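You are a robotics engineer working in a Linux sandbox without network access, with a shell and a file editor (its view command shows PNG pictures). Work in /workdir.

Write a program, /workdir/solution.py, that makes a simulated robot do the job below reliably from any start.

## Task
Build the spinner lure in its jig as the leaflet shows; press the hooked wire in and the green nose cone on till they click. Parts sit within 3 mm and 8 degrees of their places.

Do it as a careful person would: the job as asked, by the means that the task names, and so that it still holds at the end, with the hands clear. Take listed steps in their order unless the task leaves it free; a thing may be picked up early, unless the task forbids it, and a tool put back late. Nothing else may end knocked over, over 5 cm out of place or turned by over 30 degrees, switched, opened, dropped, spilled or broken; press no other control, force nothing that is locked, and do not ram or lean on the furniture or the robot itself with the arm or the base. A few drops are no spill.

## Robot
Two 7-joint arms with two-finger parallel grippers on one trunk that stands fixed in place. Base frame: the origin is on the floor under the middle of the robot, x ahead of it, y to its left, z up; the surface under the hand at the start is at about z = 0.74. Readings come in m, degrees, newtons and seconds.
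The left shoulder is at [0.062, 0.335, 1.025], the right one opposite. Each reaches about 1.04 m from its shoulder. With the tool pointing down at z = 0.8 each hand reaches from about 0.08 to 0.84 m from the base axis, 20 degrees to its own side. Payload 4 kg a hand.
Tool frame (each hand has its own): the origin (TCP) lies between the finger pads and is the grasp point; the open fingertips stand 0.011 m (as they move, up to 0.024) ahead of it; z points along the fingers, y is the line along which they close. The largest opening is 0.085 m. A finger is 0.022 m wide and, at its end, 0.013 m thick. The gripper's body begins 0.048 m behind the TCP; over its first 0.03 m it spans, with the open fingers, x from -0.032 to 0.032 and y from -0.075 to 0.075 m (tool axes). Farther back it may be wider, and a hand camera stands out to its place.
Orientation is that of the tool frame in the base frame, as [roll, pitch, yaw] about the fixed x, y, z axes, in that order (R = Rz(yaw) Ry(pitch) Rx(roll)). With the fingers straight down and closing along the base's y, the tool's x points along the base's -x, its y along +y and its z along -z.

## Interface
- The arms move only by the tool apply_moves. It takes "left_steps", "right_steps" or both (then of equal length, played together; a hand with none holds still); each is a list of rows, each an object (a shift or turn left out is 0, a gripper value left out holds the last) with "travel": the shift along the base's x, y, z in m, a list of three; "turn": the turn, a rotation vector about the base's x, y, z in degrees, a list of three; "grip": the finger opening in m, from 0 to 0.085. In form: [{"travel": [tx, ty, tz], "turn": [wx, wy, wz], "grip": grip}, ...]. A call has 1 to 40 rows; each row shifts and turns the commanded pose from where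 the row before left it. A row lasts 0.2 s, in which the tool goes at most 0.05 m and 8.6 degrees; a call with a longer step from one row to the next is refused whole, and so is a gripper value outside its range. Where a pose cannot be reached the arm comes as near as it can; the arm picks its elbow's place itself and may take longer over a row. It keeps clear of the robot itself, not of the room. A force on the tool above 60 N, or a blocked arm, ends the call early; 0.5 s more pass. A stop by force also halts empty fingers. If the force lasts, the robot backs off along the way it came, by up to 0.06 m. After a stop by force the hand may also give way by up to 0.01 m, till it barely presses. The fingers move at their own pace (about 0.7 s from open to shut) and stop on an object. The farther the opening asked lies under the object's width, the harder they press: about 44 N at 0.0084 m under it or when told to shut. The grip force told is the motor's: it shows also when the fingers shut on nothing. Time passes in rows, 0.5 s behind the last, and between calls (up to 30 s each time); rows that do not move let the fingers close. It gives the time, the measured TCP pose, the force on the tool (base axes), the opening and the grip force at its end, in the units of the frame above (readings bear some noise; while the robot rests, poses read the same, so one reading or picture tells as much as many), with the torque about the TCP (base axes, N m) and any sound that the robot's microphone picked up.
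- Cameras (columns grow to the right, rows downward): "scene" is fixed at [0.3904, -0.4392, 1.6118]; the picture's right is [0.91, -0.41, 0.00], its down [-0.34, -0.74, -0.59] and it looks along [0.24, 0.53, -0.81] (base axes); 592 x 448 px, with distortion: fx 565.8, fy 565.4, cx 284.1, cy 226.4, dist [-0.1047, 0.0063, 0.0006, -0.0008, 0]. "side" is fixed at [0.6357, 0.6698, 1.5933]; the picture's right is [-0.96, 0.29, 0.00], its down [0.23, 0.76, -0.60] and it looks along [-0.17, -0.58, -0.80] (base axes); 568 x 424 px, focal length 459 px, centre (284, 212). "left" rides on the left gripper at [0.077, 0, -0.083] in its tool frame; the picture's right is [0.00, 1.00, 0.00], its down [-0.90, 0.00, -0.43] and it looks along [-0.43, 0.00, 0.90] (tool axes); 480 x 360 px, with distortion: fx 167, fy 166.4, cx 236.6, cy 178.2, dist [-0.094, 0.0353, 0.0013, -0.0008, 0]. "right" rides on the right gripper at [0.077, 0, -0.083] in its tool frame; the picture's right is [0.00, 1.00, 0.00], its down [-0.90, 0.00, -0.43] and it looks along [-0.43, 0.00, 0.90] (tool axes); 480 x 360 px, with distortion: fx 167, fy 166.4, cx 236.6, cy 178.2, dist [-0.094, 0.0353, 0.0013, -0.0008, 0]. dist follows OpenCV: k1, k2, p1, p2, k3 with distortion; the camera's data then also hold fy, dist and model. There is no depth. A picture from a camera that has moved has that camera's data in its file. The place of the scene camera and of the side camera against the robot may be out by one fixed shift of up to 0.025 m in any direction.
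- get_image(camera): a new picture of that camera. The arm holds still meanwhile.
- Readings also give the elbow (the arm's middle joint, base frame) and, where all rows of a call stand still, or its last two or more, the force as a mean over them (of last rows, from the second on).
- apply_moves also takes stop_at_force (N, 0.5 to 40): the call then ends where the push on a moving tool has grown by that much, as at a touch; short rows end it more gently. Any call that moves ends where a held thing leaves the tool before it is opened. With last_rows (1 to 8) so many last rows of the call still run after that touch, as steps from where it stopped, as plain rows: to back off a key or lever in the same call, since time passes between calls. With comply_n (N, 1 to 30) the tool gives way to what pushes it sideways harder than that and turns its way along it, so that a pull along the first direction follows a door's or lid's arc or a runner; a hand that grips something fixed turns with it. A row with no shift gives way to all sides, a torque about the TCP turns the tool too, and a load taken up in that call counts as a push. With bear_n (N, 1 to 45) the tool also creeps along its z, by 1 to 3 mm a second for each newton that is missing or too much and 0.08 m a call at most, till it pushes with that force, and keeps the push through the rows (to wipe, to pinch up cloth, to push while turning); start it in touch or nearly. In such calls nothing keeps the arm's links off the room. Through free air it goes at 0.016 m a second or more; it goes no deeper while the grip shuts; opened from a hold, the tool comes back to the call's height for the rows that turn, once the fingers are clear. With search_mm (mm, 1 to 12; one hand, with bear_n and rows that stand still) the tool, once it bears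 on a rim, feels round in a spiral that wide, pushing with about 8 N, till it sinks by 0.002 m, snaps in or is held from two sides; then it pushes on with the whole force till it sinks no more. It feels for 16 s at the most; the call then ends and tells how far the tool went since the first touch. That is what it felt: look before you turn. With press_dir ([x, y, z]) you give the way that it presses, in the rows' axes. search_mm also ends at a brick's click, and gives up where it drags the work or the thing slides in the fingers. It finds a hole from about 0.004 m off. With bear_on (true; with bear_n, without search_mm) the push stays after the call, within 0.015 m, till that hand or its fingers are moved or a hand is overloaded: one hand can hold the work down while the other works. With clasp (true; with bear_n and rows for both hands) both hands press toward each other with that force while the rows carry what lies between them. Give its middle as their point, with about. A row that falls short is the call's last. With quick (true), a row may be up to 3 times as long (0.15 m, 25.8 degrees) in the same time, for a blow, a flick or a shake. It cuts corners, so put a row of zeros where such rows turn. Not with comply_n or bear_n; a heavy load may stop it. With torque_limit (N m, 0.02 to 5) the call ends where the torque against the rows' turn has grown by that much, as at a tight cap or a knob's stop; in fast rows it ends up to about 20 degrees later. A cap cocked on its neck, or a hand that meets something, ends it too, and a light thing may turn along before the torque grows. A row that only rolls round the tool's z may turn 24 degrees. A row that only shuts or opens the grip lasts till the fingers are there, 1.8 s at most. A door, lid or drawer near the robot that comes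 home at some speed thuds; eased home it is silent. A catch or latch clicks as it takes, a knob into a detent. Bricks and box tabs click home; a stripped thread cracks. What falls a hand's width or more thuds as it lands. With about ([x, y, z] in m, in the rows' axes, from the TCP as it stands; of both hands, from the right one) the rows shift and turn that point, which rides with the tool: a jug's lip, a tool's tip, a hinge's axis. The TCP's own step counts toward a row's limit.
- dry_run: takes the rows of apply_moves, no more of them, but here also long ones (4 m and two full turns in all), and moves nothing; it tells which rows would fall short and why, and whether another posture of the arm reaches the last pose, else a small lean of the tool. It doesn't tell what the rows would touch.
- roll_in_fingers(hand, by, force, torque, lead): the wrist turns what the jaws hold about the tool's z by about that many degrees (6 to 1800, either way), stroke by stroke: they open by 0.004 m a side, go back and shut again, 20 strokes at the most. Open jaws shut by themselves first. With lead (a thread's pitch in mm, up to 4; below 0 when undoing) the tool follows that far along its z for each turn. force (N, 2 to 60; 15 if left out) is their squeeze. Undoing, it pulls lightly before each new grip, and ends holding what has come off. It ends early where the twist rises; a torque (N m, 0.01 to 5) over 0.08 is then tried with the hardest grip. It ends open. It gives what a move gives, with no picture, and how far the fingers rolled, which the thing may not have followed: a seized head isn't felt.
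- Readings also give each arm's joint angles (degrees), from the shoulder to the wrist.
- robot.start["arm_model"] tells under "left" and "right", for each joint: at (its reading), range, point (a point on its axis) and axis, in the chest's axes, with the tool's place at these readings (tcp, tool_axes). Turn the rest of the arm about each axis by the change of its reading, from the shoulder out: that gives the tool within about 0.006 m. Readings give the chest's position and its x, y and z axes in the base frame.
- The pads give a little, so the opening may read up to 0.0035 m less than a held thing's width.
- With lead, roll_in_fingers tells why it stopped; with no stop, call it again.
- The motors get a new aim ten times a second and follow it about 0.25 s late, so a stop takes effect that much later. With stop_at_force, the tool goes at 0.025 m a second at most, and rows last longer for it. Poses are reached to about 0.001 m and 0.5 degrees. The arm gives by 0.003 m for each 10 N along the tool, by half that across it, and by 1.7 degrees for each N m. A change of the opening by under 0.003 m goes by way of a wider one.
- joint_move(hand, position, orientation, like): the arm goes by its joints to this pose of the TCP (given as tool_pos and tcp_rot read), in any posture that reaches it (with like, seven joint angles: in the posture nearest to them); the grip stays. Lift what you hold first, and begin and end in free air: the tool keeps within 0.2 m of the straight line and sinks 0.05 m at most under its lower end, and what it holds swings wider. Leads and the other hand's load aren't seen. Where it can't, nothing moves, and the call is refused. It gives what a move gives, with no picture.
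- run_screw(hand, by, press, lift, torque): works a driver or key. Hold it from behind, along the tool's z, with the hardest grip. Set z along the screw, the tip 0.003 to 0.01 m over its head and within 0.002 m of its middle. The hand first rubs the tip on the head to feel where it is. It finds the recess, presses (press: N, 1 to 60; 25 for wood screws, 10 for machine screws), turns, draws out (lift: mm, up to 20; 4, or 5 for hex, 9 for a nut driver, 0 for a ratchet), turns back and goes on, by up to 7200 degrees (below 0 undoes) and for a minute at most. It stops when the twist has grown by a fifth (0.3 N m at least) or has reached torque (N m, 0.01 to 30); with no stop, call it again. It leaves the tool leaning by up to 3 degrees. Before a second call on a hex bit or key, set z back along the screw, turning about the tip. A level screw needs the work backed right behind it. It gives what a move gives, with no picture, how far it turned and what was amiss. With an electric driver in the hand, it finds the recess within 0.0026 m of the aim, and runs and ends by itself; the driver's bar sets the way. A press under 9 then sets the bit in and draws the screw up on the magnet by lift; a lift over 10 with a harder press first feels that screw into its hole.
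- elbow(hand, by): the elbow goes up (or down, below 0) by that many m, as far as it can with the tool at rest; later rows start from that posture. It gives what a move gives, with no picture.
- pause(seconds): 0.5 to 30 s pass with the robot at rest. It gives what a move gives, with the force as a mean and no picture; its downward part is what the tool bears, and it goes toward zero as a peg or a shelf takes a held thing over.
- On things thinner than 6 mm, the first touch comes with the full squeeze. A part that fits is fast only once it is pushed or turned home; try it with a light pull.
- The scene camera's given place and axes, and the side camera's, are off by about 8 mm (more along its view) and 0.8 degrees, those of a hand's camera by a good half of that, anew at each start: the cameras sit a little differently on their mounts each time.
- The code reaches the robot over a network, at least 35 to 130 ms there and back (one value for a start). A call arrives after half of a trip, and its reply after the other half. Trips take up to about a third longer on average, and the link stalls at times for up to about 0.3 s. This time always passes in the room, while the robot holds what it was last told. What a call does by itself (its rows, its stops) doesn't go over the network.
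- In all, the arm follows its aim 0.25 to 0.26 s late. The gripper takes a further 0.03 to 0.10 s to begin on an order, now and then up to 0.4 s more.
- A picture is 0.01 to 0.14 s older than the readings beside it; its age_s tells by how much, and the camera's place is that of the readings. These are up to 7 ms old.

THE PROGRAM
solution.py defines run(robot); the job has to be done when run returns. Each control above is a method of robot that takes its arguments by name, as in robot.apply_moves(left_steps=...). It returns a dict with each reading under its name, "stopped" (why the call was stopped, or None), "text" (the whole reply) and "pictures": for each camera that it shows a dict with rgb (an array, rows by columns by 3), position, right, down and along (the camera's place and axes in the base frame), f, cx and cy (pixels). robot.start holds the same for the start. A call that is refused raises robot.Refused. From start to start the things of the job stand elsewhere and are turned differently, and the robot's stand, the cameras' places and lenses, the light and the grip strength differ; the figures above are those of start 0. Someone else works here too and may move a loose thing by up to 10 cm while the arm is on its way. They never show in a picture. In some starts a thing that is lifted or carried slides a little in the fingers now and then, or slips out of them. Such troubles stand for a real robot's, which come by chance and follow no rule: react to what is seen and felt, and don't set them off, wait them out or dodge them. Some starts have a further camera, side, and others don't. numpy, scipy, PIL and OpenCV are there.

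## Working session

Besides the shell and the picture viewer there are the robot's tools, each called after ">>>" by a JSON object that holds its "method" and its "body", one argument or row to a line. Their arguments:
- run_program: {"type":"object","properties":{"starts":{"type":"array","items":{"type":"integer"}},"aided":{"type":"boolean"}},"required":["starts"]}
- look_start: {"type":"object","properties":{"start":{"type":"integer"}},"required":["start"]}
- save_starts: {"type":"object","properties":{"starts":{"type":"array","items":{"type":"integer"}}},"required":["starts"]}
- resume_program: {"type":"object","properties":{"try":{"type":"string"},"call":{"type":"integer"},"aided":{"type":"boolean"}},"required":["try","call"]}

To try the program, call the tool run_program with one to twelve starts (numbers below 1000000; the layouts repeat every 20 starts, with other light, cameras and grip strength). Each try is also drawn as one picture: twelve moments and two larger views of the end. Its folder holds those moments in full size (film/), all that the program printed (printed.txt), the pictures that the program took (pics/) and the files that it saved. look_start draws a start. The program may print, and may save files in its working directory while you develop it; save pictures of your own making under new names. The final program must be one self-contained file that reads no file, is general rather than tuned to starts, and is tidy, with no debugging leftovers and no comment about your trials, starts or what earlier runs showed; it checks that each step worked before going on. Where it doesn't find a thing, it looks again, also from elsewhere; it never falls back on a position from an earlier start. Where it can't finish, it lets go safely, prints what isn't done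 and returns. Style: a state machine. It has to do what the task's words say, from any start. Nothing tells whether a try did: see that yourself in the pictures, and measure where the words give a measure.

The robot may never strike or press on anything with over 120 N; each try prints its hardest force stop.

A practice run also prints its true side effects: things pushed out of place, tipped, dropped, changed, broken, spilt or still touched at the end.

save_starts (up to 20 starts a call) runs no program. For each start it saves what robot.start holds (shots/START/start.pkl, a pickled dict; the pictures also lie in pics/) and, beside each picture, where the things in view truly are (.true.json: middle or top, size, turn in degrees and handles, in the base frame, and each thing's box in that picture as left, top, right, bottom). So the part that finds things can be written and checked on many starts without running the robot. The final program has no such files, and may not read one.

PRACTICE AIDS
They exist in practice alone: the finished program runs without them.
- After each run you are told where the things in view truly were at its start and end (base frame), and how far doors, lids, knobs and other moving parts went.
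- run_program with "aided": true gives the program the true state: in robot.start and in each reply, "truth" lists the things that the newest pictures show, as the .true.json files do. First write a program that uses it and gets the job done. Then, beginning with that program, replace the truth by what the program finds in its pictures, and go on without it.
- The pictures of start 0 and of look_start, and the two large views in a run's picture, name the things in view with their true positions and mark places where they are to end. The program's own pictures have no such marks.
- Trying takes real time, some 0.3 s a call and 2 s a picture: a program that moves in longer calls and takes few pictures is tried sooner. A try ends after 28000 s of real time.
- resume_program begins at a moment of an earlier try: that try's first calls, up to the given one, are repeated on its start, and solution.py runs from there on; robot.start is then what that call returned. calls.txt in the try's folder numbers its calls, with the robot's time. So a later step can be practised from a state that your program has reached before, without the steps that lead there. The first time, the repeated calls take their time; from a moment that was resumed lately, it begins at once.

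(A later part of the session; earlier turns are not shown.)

```bash
cd /workdir/dev; cat c_view.py d_fixed.py e_wire.py
```

```text
# -------------------------------------------------------------------- cameras

class View:
    """A picture with its camera's model. A hand's camera sits where its arm's lens says."""

    def __init__(self, picture, arm=None):
        self.rgb = picture["rgb"].astype(np.float32)
        self.focal = np.array([picture["f"], picture.get("fy", picture["f"])])
        self.centre = np.array([picture["cx"], picture["cy"]]) - 0.5
        self.dist = np.array(picture.get("dist", np.zeros(5)), float)
        self.given = Pose(picture["position"], frame(picture["along"], picture["right"]))
        self.arm, self.free, self.maps = arm, (None, None), {}
        if arm is not None:
            self.tool, self.gap = arm.pose, arm.gap
            self.blockers = arm.other.covered()

    @property
    def camera(self):
        return self.given if self.arm is None else self.tool @ self.arm.lens

    def from_tool(self, tool):
        """What this camera would have in view with the tool elsewhere."""
        self.open_room()
        view = copy.copy(self)
        view.tool, view.blockers = tool, self.arm.other.covered()
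        return view

    def distorted(self, xy):
        k1, k2, p1, p2, k3 = self.dist
        x, y = xy[..., 0], xy[..., 1]
        r = x * x + y * y
        gain = 1 + r * (k1 + r * (k2 + r * k3))
        return np.stack([x * gain + 2 * p1 * x * y + p2 * (r + 2 * x * x),
                         y * gain + p1 * (r + 2 * y * y) + 2 * p2 * x * y], -1)

    def project(self, points, camera=None):
        local = (camera or self.camera).into(points)
        xy = local[..., :2] / np.maximum(local[..., 2:], 1e-4)
        return self.distorted(np.clip(xy, -2.2, 2.2)) * self.focal + self.centre

    def rays(self, pixels):
        target = (np.asarray(pixels, float) - self.centre) / self.focal
        xy = target.copy()
        for _ in range(12):
            xy += 0.8 * (target - self.distorted(xy))
        return unit(np.concatenate([xy, np.ones_like(xy[..., :1])], -1) @ self.camera.R.T)

    def on_plane(self, pixels, z):
        rays, origin = self.rays(pixels), self.camera.p
        return origin + rays * (z - origin[2]) / np.minimum(rays[..., 2:], -1e-6)

    def hand_mask(self):
        """The pixels that the camera's own hand covers."""
        half, tip = self.gap / 2, tip_reach(self.gap)
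        pieces = [[(0.038, y, z) for y in (-0.04, 0.04) for z in (-0.052, -0.085)]]
        for s in (-1, 1):
            pieces.append([(x, s * (half + y), tip - z) for x in (-0.011, 0.011) for y in (0, 0.008) for z in (0, 0.04)]
                          + [(x, s * (half + 0.015), tip - 0.03) for x in (-0.009, 0.009)])
            pieces.append([(x, s * (half + y), tip - z) for x in (-0.014, 0.019)
                           for y, z in ((0.002, 0.04), (0.014, 0.035), (0.03, 0.05))]
                          + [(0.02, s * y, -0.07) for y in (0.004, 0.05)] + [(0.0, s * 0.075, -0.06)])
        mask = np.zeros(self.rgb.shape[:2], np.uint8)
        for piece in pieces:
            corners = self.project(np.array(piece), self.arm.lens)
            cv2.fillConvexPoly(mask, cv2.convexHull(np.round(corners).astype(np.int32)), 1)
        return mask

    def open_room(self):
        """For each pixel, how far off the camera's own hand and the picture's border are."""
        if self.free[0] is not self.arm.lens:
            hidden = self.hand_mask()
            hidden[0], hidden[-1], hidden[:, 0], hidden[:, -1] = 1, 1, 1, 1
            self.free = (self.arm.lens, cv2.distanceTransform(1 - hidden, cv2.DIST_L2, 3))
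        return self.free[1]

    def sees(self, points, margin=3, solid=True):
        """Which points lie in the picture and are not behind its hand, nor (if solid) behind the other arm."""
        local = self.camera.into(points)
        ahead = (local[..., 2] > 0.02) & (norm(local[..., :2]) < 2.1 * local[..., 2])
        clear = ahead & (sample(self.open_room(), self.project(points)) > margin)
        if solid:
            centres = self.camera.into(self.blockers[:, :3])
            nearest = unit(local) @ centres.T
            along = np.clip(nearest, 0, norm(local)[..., None])
            clear &= np.all(np.sum(centres ** 2, 1) - 2 * along * nearest + along ** 2 > self.blockers[:, 3] ** 2, -1)
        return clear

    def scale(self, points):
        """Pixels to the metre at these points."""
        return self.focal[0] / np.maximum(self.camera.into(points)[..., 2], 0.02)

    def map(self, maker):
        """A map that is worked out from this picture, once."""
        if maker not in self.maps:
            self.maps[maker] = maker(self.rgb).astype(np.float32)
        return self.maps[maker]


def sample(image, pixels):
    """The picture's values at any places, between its pixels too."""
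    flat = np.asarray(pixels, np.float32).reshape(-1, 2)
    if len(flat) == 0:
        return np.zeros((*np.shape(pixels)[:-1], *image.shape[2:]), np.float32)
    padded = np.resize(flat, (-(-len(flat) // 512), 512, 2))
    values = cv2.remap(image, padded, None, cv2.INTER_LINEAR, borderMode=cv2.BORDER_REPLICATE)
    return values.reshape(-1, *image.shape[2:])[:len(flat)].reshape(*np.shape(pixels)[:-1], *image.shape[2:])


def outline_normals(view, points, tangents, outward):
    """An outline's pixels, and the outward normals there, in a picture."""
    pixels = view.project(points)
    normals = unit(view.project(points + 1e-4 * tangents) - pixels)[:, ::-1] * [1, -1]
    side = np.sum(normals * (view.project(points + 1e-4 * outward) - pixels), 1)
    return pixels, normals * np.where(side < 0, -1, 1)[:, None]


def profiles(image, pixels, normals, reach):
    """The picture along each normal in half pixels, smoothed a little along the outline."""
    steps = np.arange(-reach, reach + 0.01, 0.5)
    lines = pixels[:, None] + steps[:, None] * normals[:, None]
    sideways = normals[:, None, ::-1] * [0.7, -0.7]
    return steps, np.mean([sample(image, lines + k * sideways) for k in (-1, 0, 1)], 0)


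def peaks(steps, scores):
    """Where each row of scores is highest, between the steps too, and how high it is."""
    best = np.clip(scores.argmax(1), 1, scores.shape[1] - 2)
    a, b, c = (scores[np.arange(len(best)), best + k] for k in (-1, 0, 1))
    shift = np.clip(0.5 * (a - c) / np.minimum(a - 2 * b + c, -1e-9), -1, 1)
    return steps[best] + shift * (steps[1] - steps[0]), b


def falling_edges(image, pixels, normals, reach):
    """The places near an outline where a picture falls most steeply outward, and by how much."""
    steps, values = profiles(image, pixels, normals, reach + 1.5)
    fall = values[:, :-6] + values[:, 1:-5] + values[:, 2:-4] - values[:, 4:-2] - values[:, 5:-1] - values[:, 6:]
    offsets, strength = peaks(steps[3:-3], fall / 3)
    return pixels + offsets[:, None] * normals, strength


def blur(image, sigma):
    return cv2.GaussianBlur(image, (0, 0), sigma)


def climb(score, pose, spread, rounds=12, count=250):
    """Search round a pose, along and about its own axes, for the one that scores best."""
    random = np.random.default_rng(1)
    mean, cover = np.zeros(6), np.diag(np.square(spread))
    best = (-np.inf, pose)
    for _ in range(rounds):
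        steps = random.multivariate_normal(mean, cover, count)
        steps[0] = mean
        places, axes = pose.out(steps[:, :3]), pose.R @ Rotation.from_rotvec(steps[:, 3:]).as_matrix()
        scores = score(places, axes)
        top = np.argsort(-scores)[:count // 8]
        if scores[top[0]] > best[0]:
            best = (scores[top[0]], Pose(places[top[0]], axes[top[0]]))
        mean = steps[top].mean(0)
        cover = 0.3 * cover + 0.8 * np.cov(steps[top].T)
    return best


def placed(points, places, axes):
    """Model points at many poses."""
    return places[:, None] + points @ axes.transpose(0, 2, 1)


def fit(views, pose, match, reaches, slack):
    """Move a model till its points lie on the marks that match() finds for them in the pictures.

    match(view, pose, reach) gives model points, their marks, the normals there and weights.
    slack is how far the model may well be off, along and about its own axes.
    Gives the pose, and the weight of the marks that agree with it in each picture.
    """
    x = np.zeros(6)

    def moved(x):
        return pose @ Pose(x[:3], rotvec(x[3:]))

    def misfit(x):
        return [np.sum((view.project(moved(x).out(points)) - marks) * normals, 1)
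                for view, (points, marks, normals, _) in zip(views, found)]

    for reach in reaches:
        found = [match(view, moved(x), reach) for view in views]
        weights = np.concatenate([f[3] for f in found])
        for width in np.array([1.0, 0.5, 0.3, 0.25]) * max(reach, 1.6):
            error = np.concatenate(misfit(x))
            J = np.column_stack([np.concatenate(misfit(x + 1e-5 * e)) - error for e in np.eye(6)]) / 1e-5
            trust = weights / (1 + (error / width) ** 2) ** 2
            prior = 1 / np.square(slack)
            x = x - np.linalg.solve(J.T @ (J * trust[:, None]) + np.diag(prior), J.T @ (trust * error) + prior * x)
    return moved(x), np.array([np.sum(f[3] * (np.abs(error) < 0.9)) for f, error in zip(found, misfit(x))])


# -------------------------------------------------- the board and the cameras

BOARD_SIZE = np.array([0.22, 0.32, 0.009])


def rectangle(size, count):
    """Points round a level rectangle, with their tangents and outward normals."""
    spread = np.linspace(-0.47, 0.47, count)[:, None]
    sides = [(EX, EY), (EY, EX), (-EX, EY), (-EY, EX)]
    points = np.vstack([(out / 2 + spread * along) * [*size[:2], 0] for out, along in sides])
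    return points, np.repeat([s[1] for s in sides], count, 0), np.repeat([s[0] for s in sides], count, 0)


def calibrate(arm, views, board):
    """Fit the board's top and the lens's place on the hand to the board's edges in several views."""
    points, tangents, outward = rectangle(BOARD_SIZE, 40)
    prior = np.r_[np.full(3, 0.006), np.full(3, 0.012), 0.1]

    def model(x):
        return board.nudged([*x[:3], 0, 0, x[3]]), LENS.nudged(x[4:10])

    x = np.zeros(11)
    for reach in (12, 8, 4, 2.5, 2):
        top, arm.lens = model(x)
        found = []
        for view in views:
            spots, out = top.out(points), outward @ top.R.T
            keep = np.flatnonzero(view.sees(spots, 3 + int(reach)) & (np.sum((view.camera.p - spots) * out, 1) < 0.01))
            if len(keep):
                pixels, normals = outline_normals(view, spots[keep], tangents[keep] @ top.R.T, out[keep])
                edges, strength = falling_edges(view.rgb[..., 0] - view.rgb[..., 2], pixels, normals, reach)
                good = strength > 0.4 * np.median(strength)
                found.append((view, keep[good], edges[good], normals[good]))

        def misfit(x):
            top, lens = model(x)
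            return np.concatenate([np.sum((view.project(top.out(points[keep]), view.tool @ lens) - edges) * normals, 1)
                                   + x[10] for view, keep, edges, normals in found] + [0.3 * x[4:] / prior])

        x = least_squares(misfit, x, loss="cauchy", f_scale=max(0.3, reach / 8), x_scale=1e-3, max_nfev=25).x
    top, arm.lens = model(x)
    return top, np.median(np.abs(misfit(x))), x


class Ground:
    """The stretch of table round the parts board, where loose parts may lie."""

    def __init__(self, board, table_z):
        self.board, self.table_z = board, table_z

    def grid(self, height, step=0.002):
        x, y = np.meshgrid(np.arange(-0.27, 0.3, step), np.arange(-0.33, 0.3, step), indexing="ij")
        return np.stack([x + self.board.p[0], y + self.board.p[1], np.full(x.shape, self.table_z + height)], -1)

    def height(self, points):
        on_board = np.all(np.abs(self.board.into(points)[..., :2]) < BOARD_SIZE[:2] / 2, -1)
        return self.table_z + BOARD_SIZE[2] * on_board


def mosaic(views, maker, grid):
    """The mean of a map over the pictures that see each point of a grid."""
    total, count = 0, 0
    for view in views:
        seen = view.sees(grid, 5) * np.clip(view.scale(grid) / 800, 0, 1) ** 2
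        total, count = total + seen * sample(view.map(maker), view.project(grid)), count + seen
    return (total / (count + 0.3)).astype(np.float32)


def summits(image, apart, count):
    """Rows and columns of the highest local peaks."""
    places = np.argwhere((image == ndimage.maximum_filter(image, 2 * apart + 1)) & (image > 0))
    return places[np.argsort(-image[tuple(places.T)])[:count]]


# ------------------------------------------------------------ the hooked wire
# Its frame has the origin in the collar, z toward the tip and x toward the hook's point.

WIRE_RADIUS, COLLAR_RADIUS, COLLAR_HALF = 0.0015, 0.006, 0.007
WIRE_TIP, WIRE_FOOT, BEND = 0.1145, -0.0605, 0.013


def wire_sketch():
    """Points along the wire's middle with their tangents, the shaft's first."""
    knee = WIRE_FOOT + WIRE_RADIUS + BEND
    shaft = np.r_[np.arange(knee + 0.004, -0.01, 0.004), np.arange(0.012, WIRE_TIP - 0.001, 0.004)]
    leg = np.arange(knee + 0.004, -0.013, 0.004)
    bend = np.radians(np.arange(0, 181, 15))
    points = np.vstack([np.outer(shaft, UP), np.outer(leg, UP) + 2 * BEND * EX,
                        np.column_stack([BEND - BEND * np.cos(bend), 0 * bend, knee - BEND * np.sin(bend)])])
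    tangents = np.vstack([np.tile(UP, (len(shaft) + len(leg), 1)),
                          np.column_stack([np.sin(bend), 0 * bend, -np.cos(bend)])])
    return points, tangents, len(shaft)


WIRE_POINTS, WIRE_TANGENTS, SHAFT_POINTS = wire_sketch()
WIRE_BALLS = np.vstack([np.column_stack([WIRE_POINTS, np.full(len(WIRE_POINTS), 0.002)]),
                        [[0, 0, z, COLLAR_RADIUS + 0.001] for z in (-0.004, 0.004)],
                        [[0, 0, WIRE_TIP - 0.001, 0.002], [2 * BEND, 0, -0.012, 0.002]]])


def shifted(image, dx, dy):
    return cv2.warpAffine(image, np.array([[1, 0, dx], [0, 1, dy]], float), image.shape[1::-1],
                          borderMode=cv2.BORDER_REPLICATE)


def stands_out(core, one_side, other_side):
    """How much a thing differs, in the same way, from what lies on both sides of it."""
    return np.sqrt(np.clip(np.sum((core - one_side) * (core - other_side), -1), 0, None)) / (core.mean(-1) + 25)


def thin_lines(rgb):
    """Where the picture shows a thin line that is whiter than both of its sides."""
    white, best = blur(rgb.min(-1), 0.6), 0
    for direction in range(0, 180, 30):
        for width in (2.0, 3.2):
            dx, dy, _ = width * level(direction)
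            best = np.maximum(best, white - np.maximum(shifted(white, dx, dy), shifted(white, -dx, -dy)))
    lines = np.clip((best / (white + 25) - 0.025) / 0.15, 0, 1)
    return blur(lines, 0.8) * 0.6 + blur(lines, 2.0)


def darkness(rgb):
    """Where the picture is a dark grey, against what lies round about."""
    bright = blur(rgb.max(-1), 0.8)
    ground = blur(cv2.morphologyEx(bright, cv2.MORPH_CLOSE, np.ones((21, 21))), 2)
    return np.clip((0.85 - (bright + 5) / (ground + 5)) / 0.35, 0, 1)


def wire_score(views, pose):
    """A measure, for poses near the given one, of how well the pictures show the wire there."""
    points = np.vstack([WIRE_POINTS[::2], [[0, 0, z] for z in (-0.004, 0, 0.004)]])
    weights = np.r_[np.ones(len(points) - 3), np.full(3, 3.0)]
    seen = [weights * view.sees(pose.out(points)) for view in views]

    def score(places, axes):
        total = np.zeros(len(places))
        for view, weight in zip(views, seen):
            if weight.any():
                pixels = view.project(placed(points, places, axes))
                total += np.hstack([sample(view.map(thin_lines), pixels[:, :-3]),
                                    sample(view.map(darkness), pixels[:, -3:])]) @ weight
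        return total / max(np.sum(seen), 1.5 * weights.sum())

    return score


def match_wire(view, pose, reach):
    sideways = unit(np.cross(UP, pose.into(view.camera.p)))
    points = np.vstack([WIRE_POINTS, np.zeros((2, 3))])
    tangents = np.vstack([WIRE_TANGENTS, UP, sideways])
    radii = np.r_[np.full(len(WIRE_POINTS), WIRE_RADIUS), COLLAR_RADIUS, COLLAR_HALF]
    weights = np.r_[np.ones(len(WIRE_POINTS)), 3, 6]
    keep = view.sees(pose.out(points), 4)
    spots, tangents = pose.out(points[keep]), tangents[keep] @ pose.R.T
    pixels, normals = outline_normals(view, spots, tangents, tangents)
    half = (radii[keep] * view.scale(spots))[:, None, None]
    steps = np.arange(-reach - 0.5, reach + 0.51, 0.5)
    way = normals[:, None]

    def band(offset):
        middle = pixels[:, None] + (steps[:, None] + offset) * way
        return np.mean([sample(view.rgb, middle + k * way[..., ::-1] * [0.8, -0.8]) for k in (-1, 1)], 0)

    inner = np.maximum(0.4 * half, half - 1.1)
    core, sides = (band(-inner) + band(inner)) / 2, (band(-half - 1.1), band(half + 1.1))
    expected = (2 * core.min(-1) > (sides[0] + sides[1]).min(-1)) == (radii[keep] == WIRE_RADIUS)[:, None]
    offsets, strength = peaks(steps, stands_out(core, *sides) * np.where(expected, 1, 0.4))
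    return points[keep], pixels + offsets[:, None] * normals, normals, weights[keep] * np.clip(strength / 0.1 - 0.7, 0, 1)


def fit_wire(views, pose, shift=0.005, lean=4, roll=15):
    """The wire's pose near a guess, and how well the pictures bear it out."""
    spread = np.r_[np.full(3, shift), np.radians([lean, lean, roll])]
    _, pose = climb(wire_score(views, pose), pose, spread)
    pose, _ = fit(views, pose, match_wire, (2.5, 1.5, 1.5), spread)
    return pose, wire_score(views, pose)(pose.p[None], pose.R[None])[0]


def find_wire(views, ground):
    """Look for the wire where it lies: a dark collar with a thin shaft and a hook on it."""
    grid = ground.grid(0.010)
    dark = mosaic(views, darkness, grid)
    blobs = blur(dark, 2) - blur(dark, 5)
    results = []
    for row, column in summits(blobs, 9, 6):
        collar = grid[row, column]
        tries = [(collar + rise * UP, frame(level(heading) + slope * UP, level(heading + side)))
                 for heading in range(0, 360, 3) for side in (90, -90)
                 for rise in (-0.004, 0.005) for slope in (-0.12, 0, 0.12)]
        places, axes = (np.array(a) for a in zip(*tries))
        near = [view for view in views if view.sees(collar[None])[0]]
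        scores = np.concatenate([wire_score(near, Pose(collar, axes[i]))(places[i:i + 60], axes[i:i + 60])
                                 for i in range(0, len(places), 60)])
        results.append((scores.max(), Pose(places[scores.argmax()], axes[scores.argmax()])))
    results.sort(key=lambda result: -result[0])
    return max((fit_wire(views, pose) for _, pose in results[:2]), key=lambda result: result[1], default=(None, 0))
```

```bash
cd /workdir/dev; cat f_parts.py g_grasp.py
```

```text
# ------------------------------------------------------------ the round parts
# A part's frame has the origin at half its height and z along its bore, toward its top.

def sphere_directions(count):
    z = np.linspace(1, -1, count)
    around = 2.399963 * np.arange(count)
    return np.column_stack([np.sqrt(1 - z * z) * np.cos(around), np.sqrt(1 - z * z) * np.sin(around), z])


def ball_rings(diameter, height):
    return [(z + height / 2, np.sqrt(diameter ** 2 / 4 - z * z)) for z in np.linspace(-height / 2, height / 2, 11)]


class Part:
    """A kind of part: rings (height, radius) of its shape and its grip height in mm, and its colour."""

    def __init__(self, name, rings, grip, tint=None, hues=None, reversible=False):
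        self.name, self.tint, self.hues, self.reversible = name, tint, hues, reversible
        heights, self.radii = np.array(rings).T * MM
        self.half = heights[-1] / 2
        self.levels, self.grip = heights - self.half, grip * MM - self.half
        self.width = 2 * self.radii.max()
        self.reach = np.hypot(self.levels, self.radii).max()
        self.balls = np.array([[*level(a)[:2] * (r - 0.004), np.clip(z, 0.003 - self.half, self.half - 0.003), 0.004]
                               for z in np.linspace(-self.half, self.half, 5) for a in range(0, 360, 40)
                               for r in [np.interp(z * 0.85, self.levels, self.radii)]])

    def tinted(self, rgb):
        """Above 0 where the picture has this part's colour."""
        return rgb @ np.array(self.tint, np.float32)

    def coloured(self, rgb):
        smooth = blur(rgb, 0.6)
        hue = (cv2.cvtColor(smooth, cv2.COLOR_RGB2HSV)[..., 0] + 60) % 360 - 60
        return (self.tinted(smooth) > 1.5) & (hue > self.hues[0]) & (hue < self.hues[1])

    def patches(self, rgb):
        mask = cv2.morphologyEx(self.coloured(rgb).astype(np.uint8), cv2.MORPH_CLOSE, np.ones((3, 3)))
        return ndimage.label(ndimage.binary_fill_holes(mask))[0]

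    def extent(self, slopes):
        """How far the part reaches along directions whose parts along its bore are given."""
        slopes = slopes[..., None]
        return (self.levels * slopes + self.radii * np.sqrt(np.clip(1 - slopes ** 2, 0, 1))).max(-1)


REDDISH, YELLOWISH, GREENISH = (0.8, -1.25, 0), (0.2, 0.27, -1), (-0.85, 1, -0.4)
SKIRT = Part("orange skirt", [(0, 13.2), (3, 13.2), (10, 11.8), (18, 9.6), (26, 7.2)], 7, REDDISH, (12, 31))
BODY = Part("brass body", [(0, 7.6), (4, 8.9), (9, 9.4), (15, 9.1), (22, 7.9), (28, 6.0)], 11, YELLOWISH, (29, 65))
RED_BEAD = Part("red bead", ball_rings(18, 15), 7.5, REDDISH, (-25, 12), reversible=True)
PROPELLER = Part("propeller", [(0, 6), (14, 6)], 7, reversible=True)
YELLOW_BEAD = Part("yellow bead", ball_rings(16, 13), 6.5, YELLOWISH, (33, 65), reversible=True)
CONE = Part("nose cone", [(0, 7.2), (11, 7.3), (15, 6.3), (18, 4.9), (21, 3.0)], 7, GREENISH, (80, 170))
PARTS = [SKIRT, BODY, RED_BEAD, PROPELLER, YELLOW_BEAD, CONE]
AXES = sphere_directions(700)


def touching_planes(view, part, near):
    """Planes through the camera that touch the part's outline: normals, offsets and pixels to the metre."""
    if not view.sees(near[None], 0, solid=False)[0]:
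        return None
    patches, scale = view.map(part.patches), view.scale(near)
    rays = np.array([level(a)[:2] for a in range(0, 360, 6)])
    inside = np.round(view.project(near) + np.vstack([rays * r * part.reach * scale for r in (0.2, 0.5, 0.8)]))
    counts = np.bincount(sample(patches, inside).astype(int))[1:]
    if counts.sum() < 15:
        return None
    patch = (patches == counts.argmax() + 1).astype(np.uint8)
    hull = cv2.convexHull(cv2.findNonZero(patch))
    cv2.fillConvexPoly(patch, hull, 1)
    middle = np.argwhere(patch).mean(0)[::-1]
    steps = np.arange(0, 2.5 * part.reach * scale, 0.25)
    length = 0.25 * sample(patch.astype(np.float32), middle + steps[:, None] * rays[:, None]).sum(1)
    edges, strength = falling_edges(view.map(part.tinted), middle + (length[:, None] + 0.4) * rays, rays, 2)
    length = ndimage.gaussian_filter1d(ndimage.median_filter(norm(edges - middle), 3, mode="wrap"), 0.8, mode="wrap")
    edges = middle + length[:, None] * rays
    spots = view.camera.p + view.rays(edges) * norm(near - view.camera.p)
    good = view.sees(spots, 1, solid=False) & (strength > 0.25 * np.median(strength))
    good = ndimage.minimum_filter1d(good, 3, mode="wrap")
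    outward = rays[::2]
    farthest = (outward @ edges.T).argmax(1)
    outward, marks = outward[good[farthest]], edges[farthest[good[farthest]]]
    normals = unit(np.cross(view.rays(marks + outward[:, ::-1] * [-1, 1]), view.rays(marks)))
    return normals, normals @ view.camera.p, np.full(len(normals), scale)


def bore_evidence(view, part, middles, axes):
    """How plainly a picture shows the bore's mouth, or the cone's eye, where each pose has it."""
    toward = unit(view.camera.p - middles)
    facing = np.sum(axes * toward, 1)
    up = facing > 0
    rise = np.where(up, part.half + 0.003 if part is CONE else part.half - 0.001, 0.001 - part.half)
    mouths = view.project(middles + axes * rise[:, None])
    ring = np.array([level(a)[:2] for a in range(0, 360, 45)]) * view.scale(middles[0])
    tinted = view.map(part.tinted)
    typical = np.percentile(sample(tinted, view.project(middles[0]) + np.vstack([ring * 0.003, ring * 0.005])), 70)
    colour = np.clip(sample(tinted, mouths[:, None] + np.vstack([ring * 0.001, ring * 0.002, ring * 0.0045]))
                     / max(typical, 3), 0, 1.2)
    return (colour[:, 16:].mean(1) - colour[:, :16].mean(1)) * np.clip(np.abs(facing) * 3 - 1.5, 0, 1)


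def fit_round(views, part, guess, slack, firmness=0.0):
    """A round part's pose from its outlines and bore, and the share of the outlines that agrees.

    slack is how far the guess may be off along its axes. With no firmness the part may lie
    any way, and upright is likeliest; else its bore keeps near that of the guess.
    """
    found = [(view, touching_planes(view, part, guess.p)) for view in views]
    found = [(view, planes) for view, planes in found if planes is not None and len(planes[0]) >= 8]
    if not found:
        return guess, 0.0
    normals, offsets, scales = (np.concatenate(a) for a in zip(*(planes for _, planes in found)))
    J = np.column_stack([normals * scales[:, None], np.ones(len(scales))])
    prior = np.zeros((4, 4))
    prior[:3, :3], prior[3, 3] = guess.R @ np.diag(1 / np.square(slack * np.ones(3))) @ guess.R.T, 10

    def judged(axes):
        wanted = (offsets - normals @ guess.p - part.extent(axes @ normals.T)) * scales
        trust = np.ones_like(wanted)
        for width in (2.0, 0.8, 0.5, 0.5):
            weighted = trust[:, :, None] * J
            x = np.linalg.solve(weighted.transpose(0, 2, 1) @ J + prior, (wanted[:, None] @ weighted)[:, 0, :, None])[..., 0]
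            error = wanted - x @ J.T
            trust = 1 / (1 + (error / width) ** 2)
        middles = guess.p + x[:, :3]
        cost = 0.25 * np.sum(np.log1p((error / 0.5) ** 2), 1) + np.sum(x @ prior * x, 1)
        cost -= BORE * sum(np.minimum(view.scale(guess.p) / 1000, 1.5) ** 2 * bore_evidence(view, part, middles, axes)
                        for view, _ in found)
        cost += firmness * (angle(axes, guess.z) / 10) ** 2
        return cost, middles, np.mean(np.abs(error) < 0.7, 1)

    axes = np.vstack([guess.z, AXES[AXES @ guess.z > (0.6 if firmness else -0.05 if part.reversible else -2)]])
    for spread in (0.08, 0.025, 0):
        cost, middles, shares = judged(axes)
        best = cost.argmin()
        axes = unit(axes[best] + spread * np.vstack([np.zeros(3), AXES[::5] * np.linspace(0.2, 1, 7).repeat(20)[::-1, None]]))
    pose, share = Pose(middles[best], frame(axes[0], guess.x if angle(axes[0], guess.z) < 60 else across(axes[0]))), shares[best]
    if not firmness:
        plain, middles, shares = judged(UP[None])
        DEBUG.append((plain[0] - cost[best], angle(pose.z, UP), len(found)))
        if plain[0] < cost[best] + 0.5 + 0.25 * len(found):
            pose, share = Pose(middles[0]), shares[0]
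    return pose, share * len(found) / max(len(found), sum(view.sees(pose.p[None], 8)[0] for view in views))
BORE=4
DEBUG=[]


def find_round(views, part, ground):
    """The places where the part may lie, each with a measure of how well it fits, the best first."""
    grid = ground.grid(0.015)
    spots = blur(mosaic(views, part.coloured, grid), 3)
    results = []
    for row, column in summits(spots, 8, 4):
        if spots[row, column] > 0.1:
            pose, share = fit_round(views, part, Pose(grid[row, column]), 0.015)
            if share and -0.002 < pose.p[2] - ground.table_z - 0.005 < 0.03:
                results.append((pose, share))
    return sorted(results, key=lambda result: -result[1])


# --------------------------------------------------------------------- grasps

def finger_ends(gap):
    """Points in the tool frame on the ends of both fingers."""
    return np.array([[x, side * (gap / 2 + y), tip_reach(gap) - z] for side in (-1, 1)
                     for x in (-0.011, -0.004, 0.004, 0.011) for y, z in ((0, 0), (0.005, 0), (0.01, 0), (0.013, 0.004))])


def ground_room(room, pose, gaps):
    """How far the fingers stay from the table and what is fixed on it, at these openings."""
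    return room.distance(pose.out(np.vstack([finger_ends(gap) for gap in gaps])), skip=("parts",)).min()


def hand_room(pose, gaps, balls):
    """How far the hand stays from some balls, at these openings."""
    if len(balls) == 0:
        return np.inf
    local, least = pose.into(balls[:, :3]), np.inf
    local[:, 1] = np.abs(local[:, 1])
    for gap in gaps:
        over = np.abs(local - [0, gap / 2 + 0.0065, tip_reach(gap) - 0.025]) - [0.011, 0.0065, 0.025]
        to_finger = norm(np.maximum(over, 0)) + np.minimum(over.max(-1), 0)
        rest = hand_balls(gap)[5:]
        to_rest = (norm(local[:, None] - rest[:, :3]) - rest[:, 3]).min(1)
        least = min(least, (np.minimum(to_finger, to_rest) - balls[:, 3]).min())
    return least


def balls_at(pose, balls):
    return np.column_stack([pose.out(balls[:, :3]), balls[:, 3]])


class Grasp:
    """A way to take a thing: the tool's pose, the opening to come with and the width that is gripped."""

    def __init__(self, pose, opening, width, cost):
        self.pose, self.opening, self.width, self.cost = pose, opening, width, cost
        self.above, self.q = pose.moved(0.05 * UP), None


def reachable(arm, grasps, onward=lambda grasp: 0.0):
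    """The cheapest grasp that the arm reaches; onward tells the cost of what has to follow it."""
    best, least = None, np.inf
    for grasp in sorted(grasps, key=lambda grasp: grasp.cost):
        if grasp.cost + 0.3 > least:
            break
        grasp.q, cost = arm.posture(grasp.above, 0.002, gap=grasp.opening)
        if grasp.q is None or grasp.cost + cost > least:
            continue
        low = arm.kin.refined(grasp.q, grasp.pose)
        if low is None or arm.clearance(low, ("parts", "board"), grasp.opening)[0] < -0.009:
            continue
        cost += grasp.cost + onward(grasp)
        if cost < least:
            best, least = grasp, cost
    return best


def wire_grasps(room, wire, others):
    """Grasps from above on the collar or the shaft."""
    down = unit(-UP + wire.z * wire.z[2])
    hook = balls_at(wire, WIRE_BALLS[WIRE_BALLS[:, 0] > 0.004])
    grasps = []
    for along in (0.005, 0.022, -0.022, 0.03, 0.04, 0.05, 0.06):
        width = 2 * (COLLAR_RADIUS if abs(along) < 0.015 else WIRE_RADIUS)
        for spare in (0.016, 0.011, 0.007):
            gaps = np.linspace(width, width + spare, 3)
            for depth in np.arange(0.008, 0.0009, -0.0005):
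                pose = Pose(wire.out([0, 0, along]) + down * (depth - tip_reach(width)), frame(down, wire.z))
                if ground_room(room, pose, gaps) > 0.8 * MM:
                    free = min(hand_room(pose, gaps, others), hand_room(pose, gaps, hook) + 0.002, 0.004)
                    cost = (8 * np.clip(1 - depth / 0.005, 0, 1) ** 2 + 6 * (1 - free / 0.004) ** 2
                            + 15 * abs(along) + 120 * (0.016 - spare))
                    grasps += [Grasp(pose @ Pose([0, 0, 0], turn(UP, roll)), width + spare, width, cost)
                               for roll in (0, 180)]
                    break
    return grasps
```

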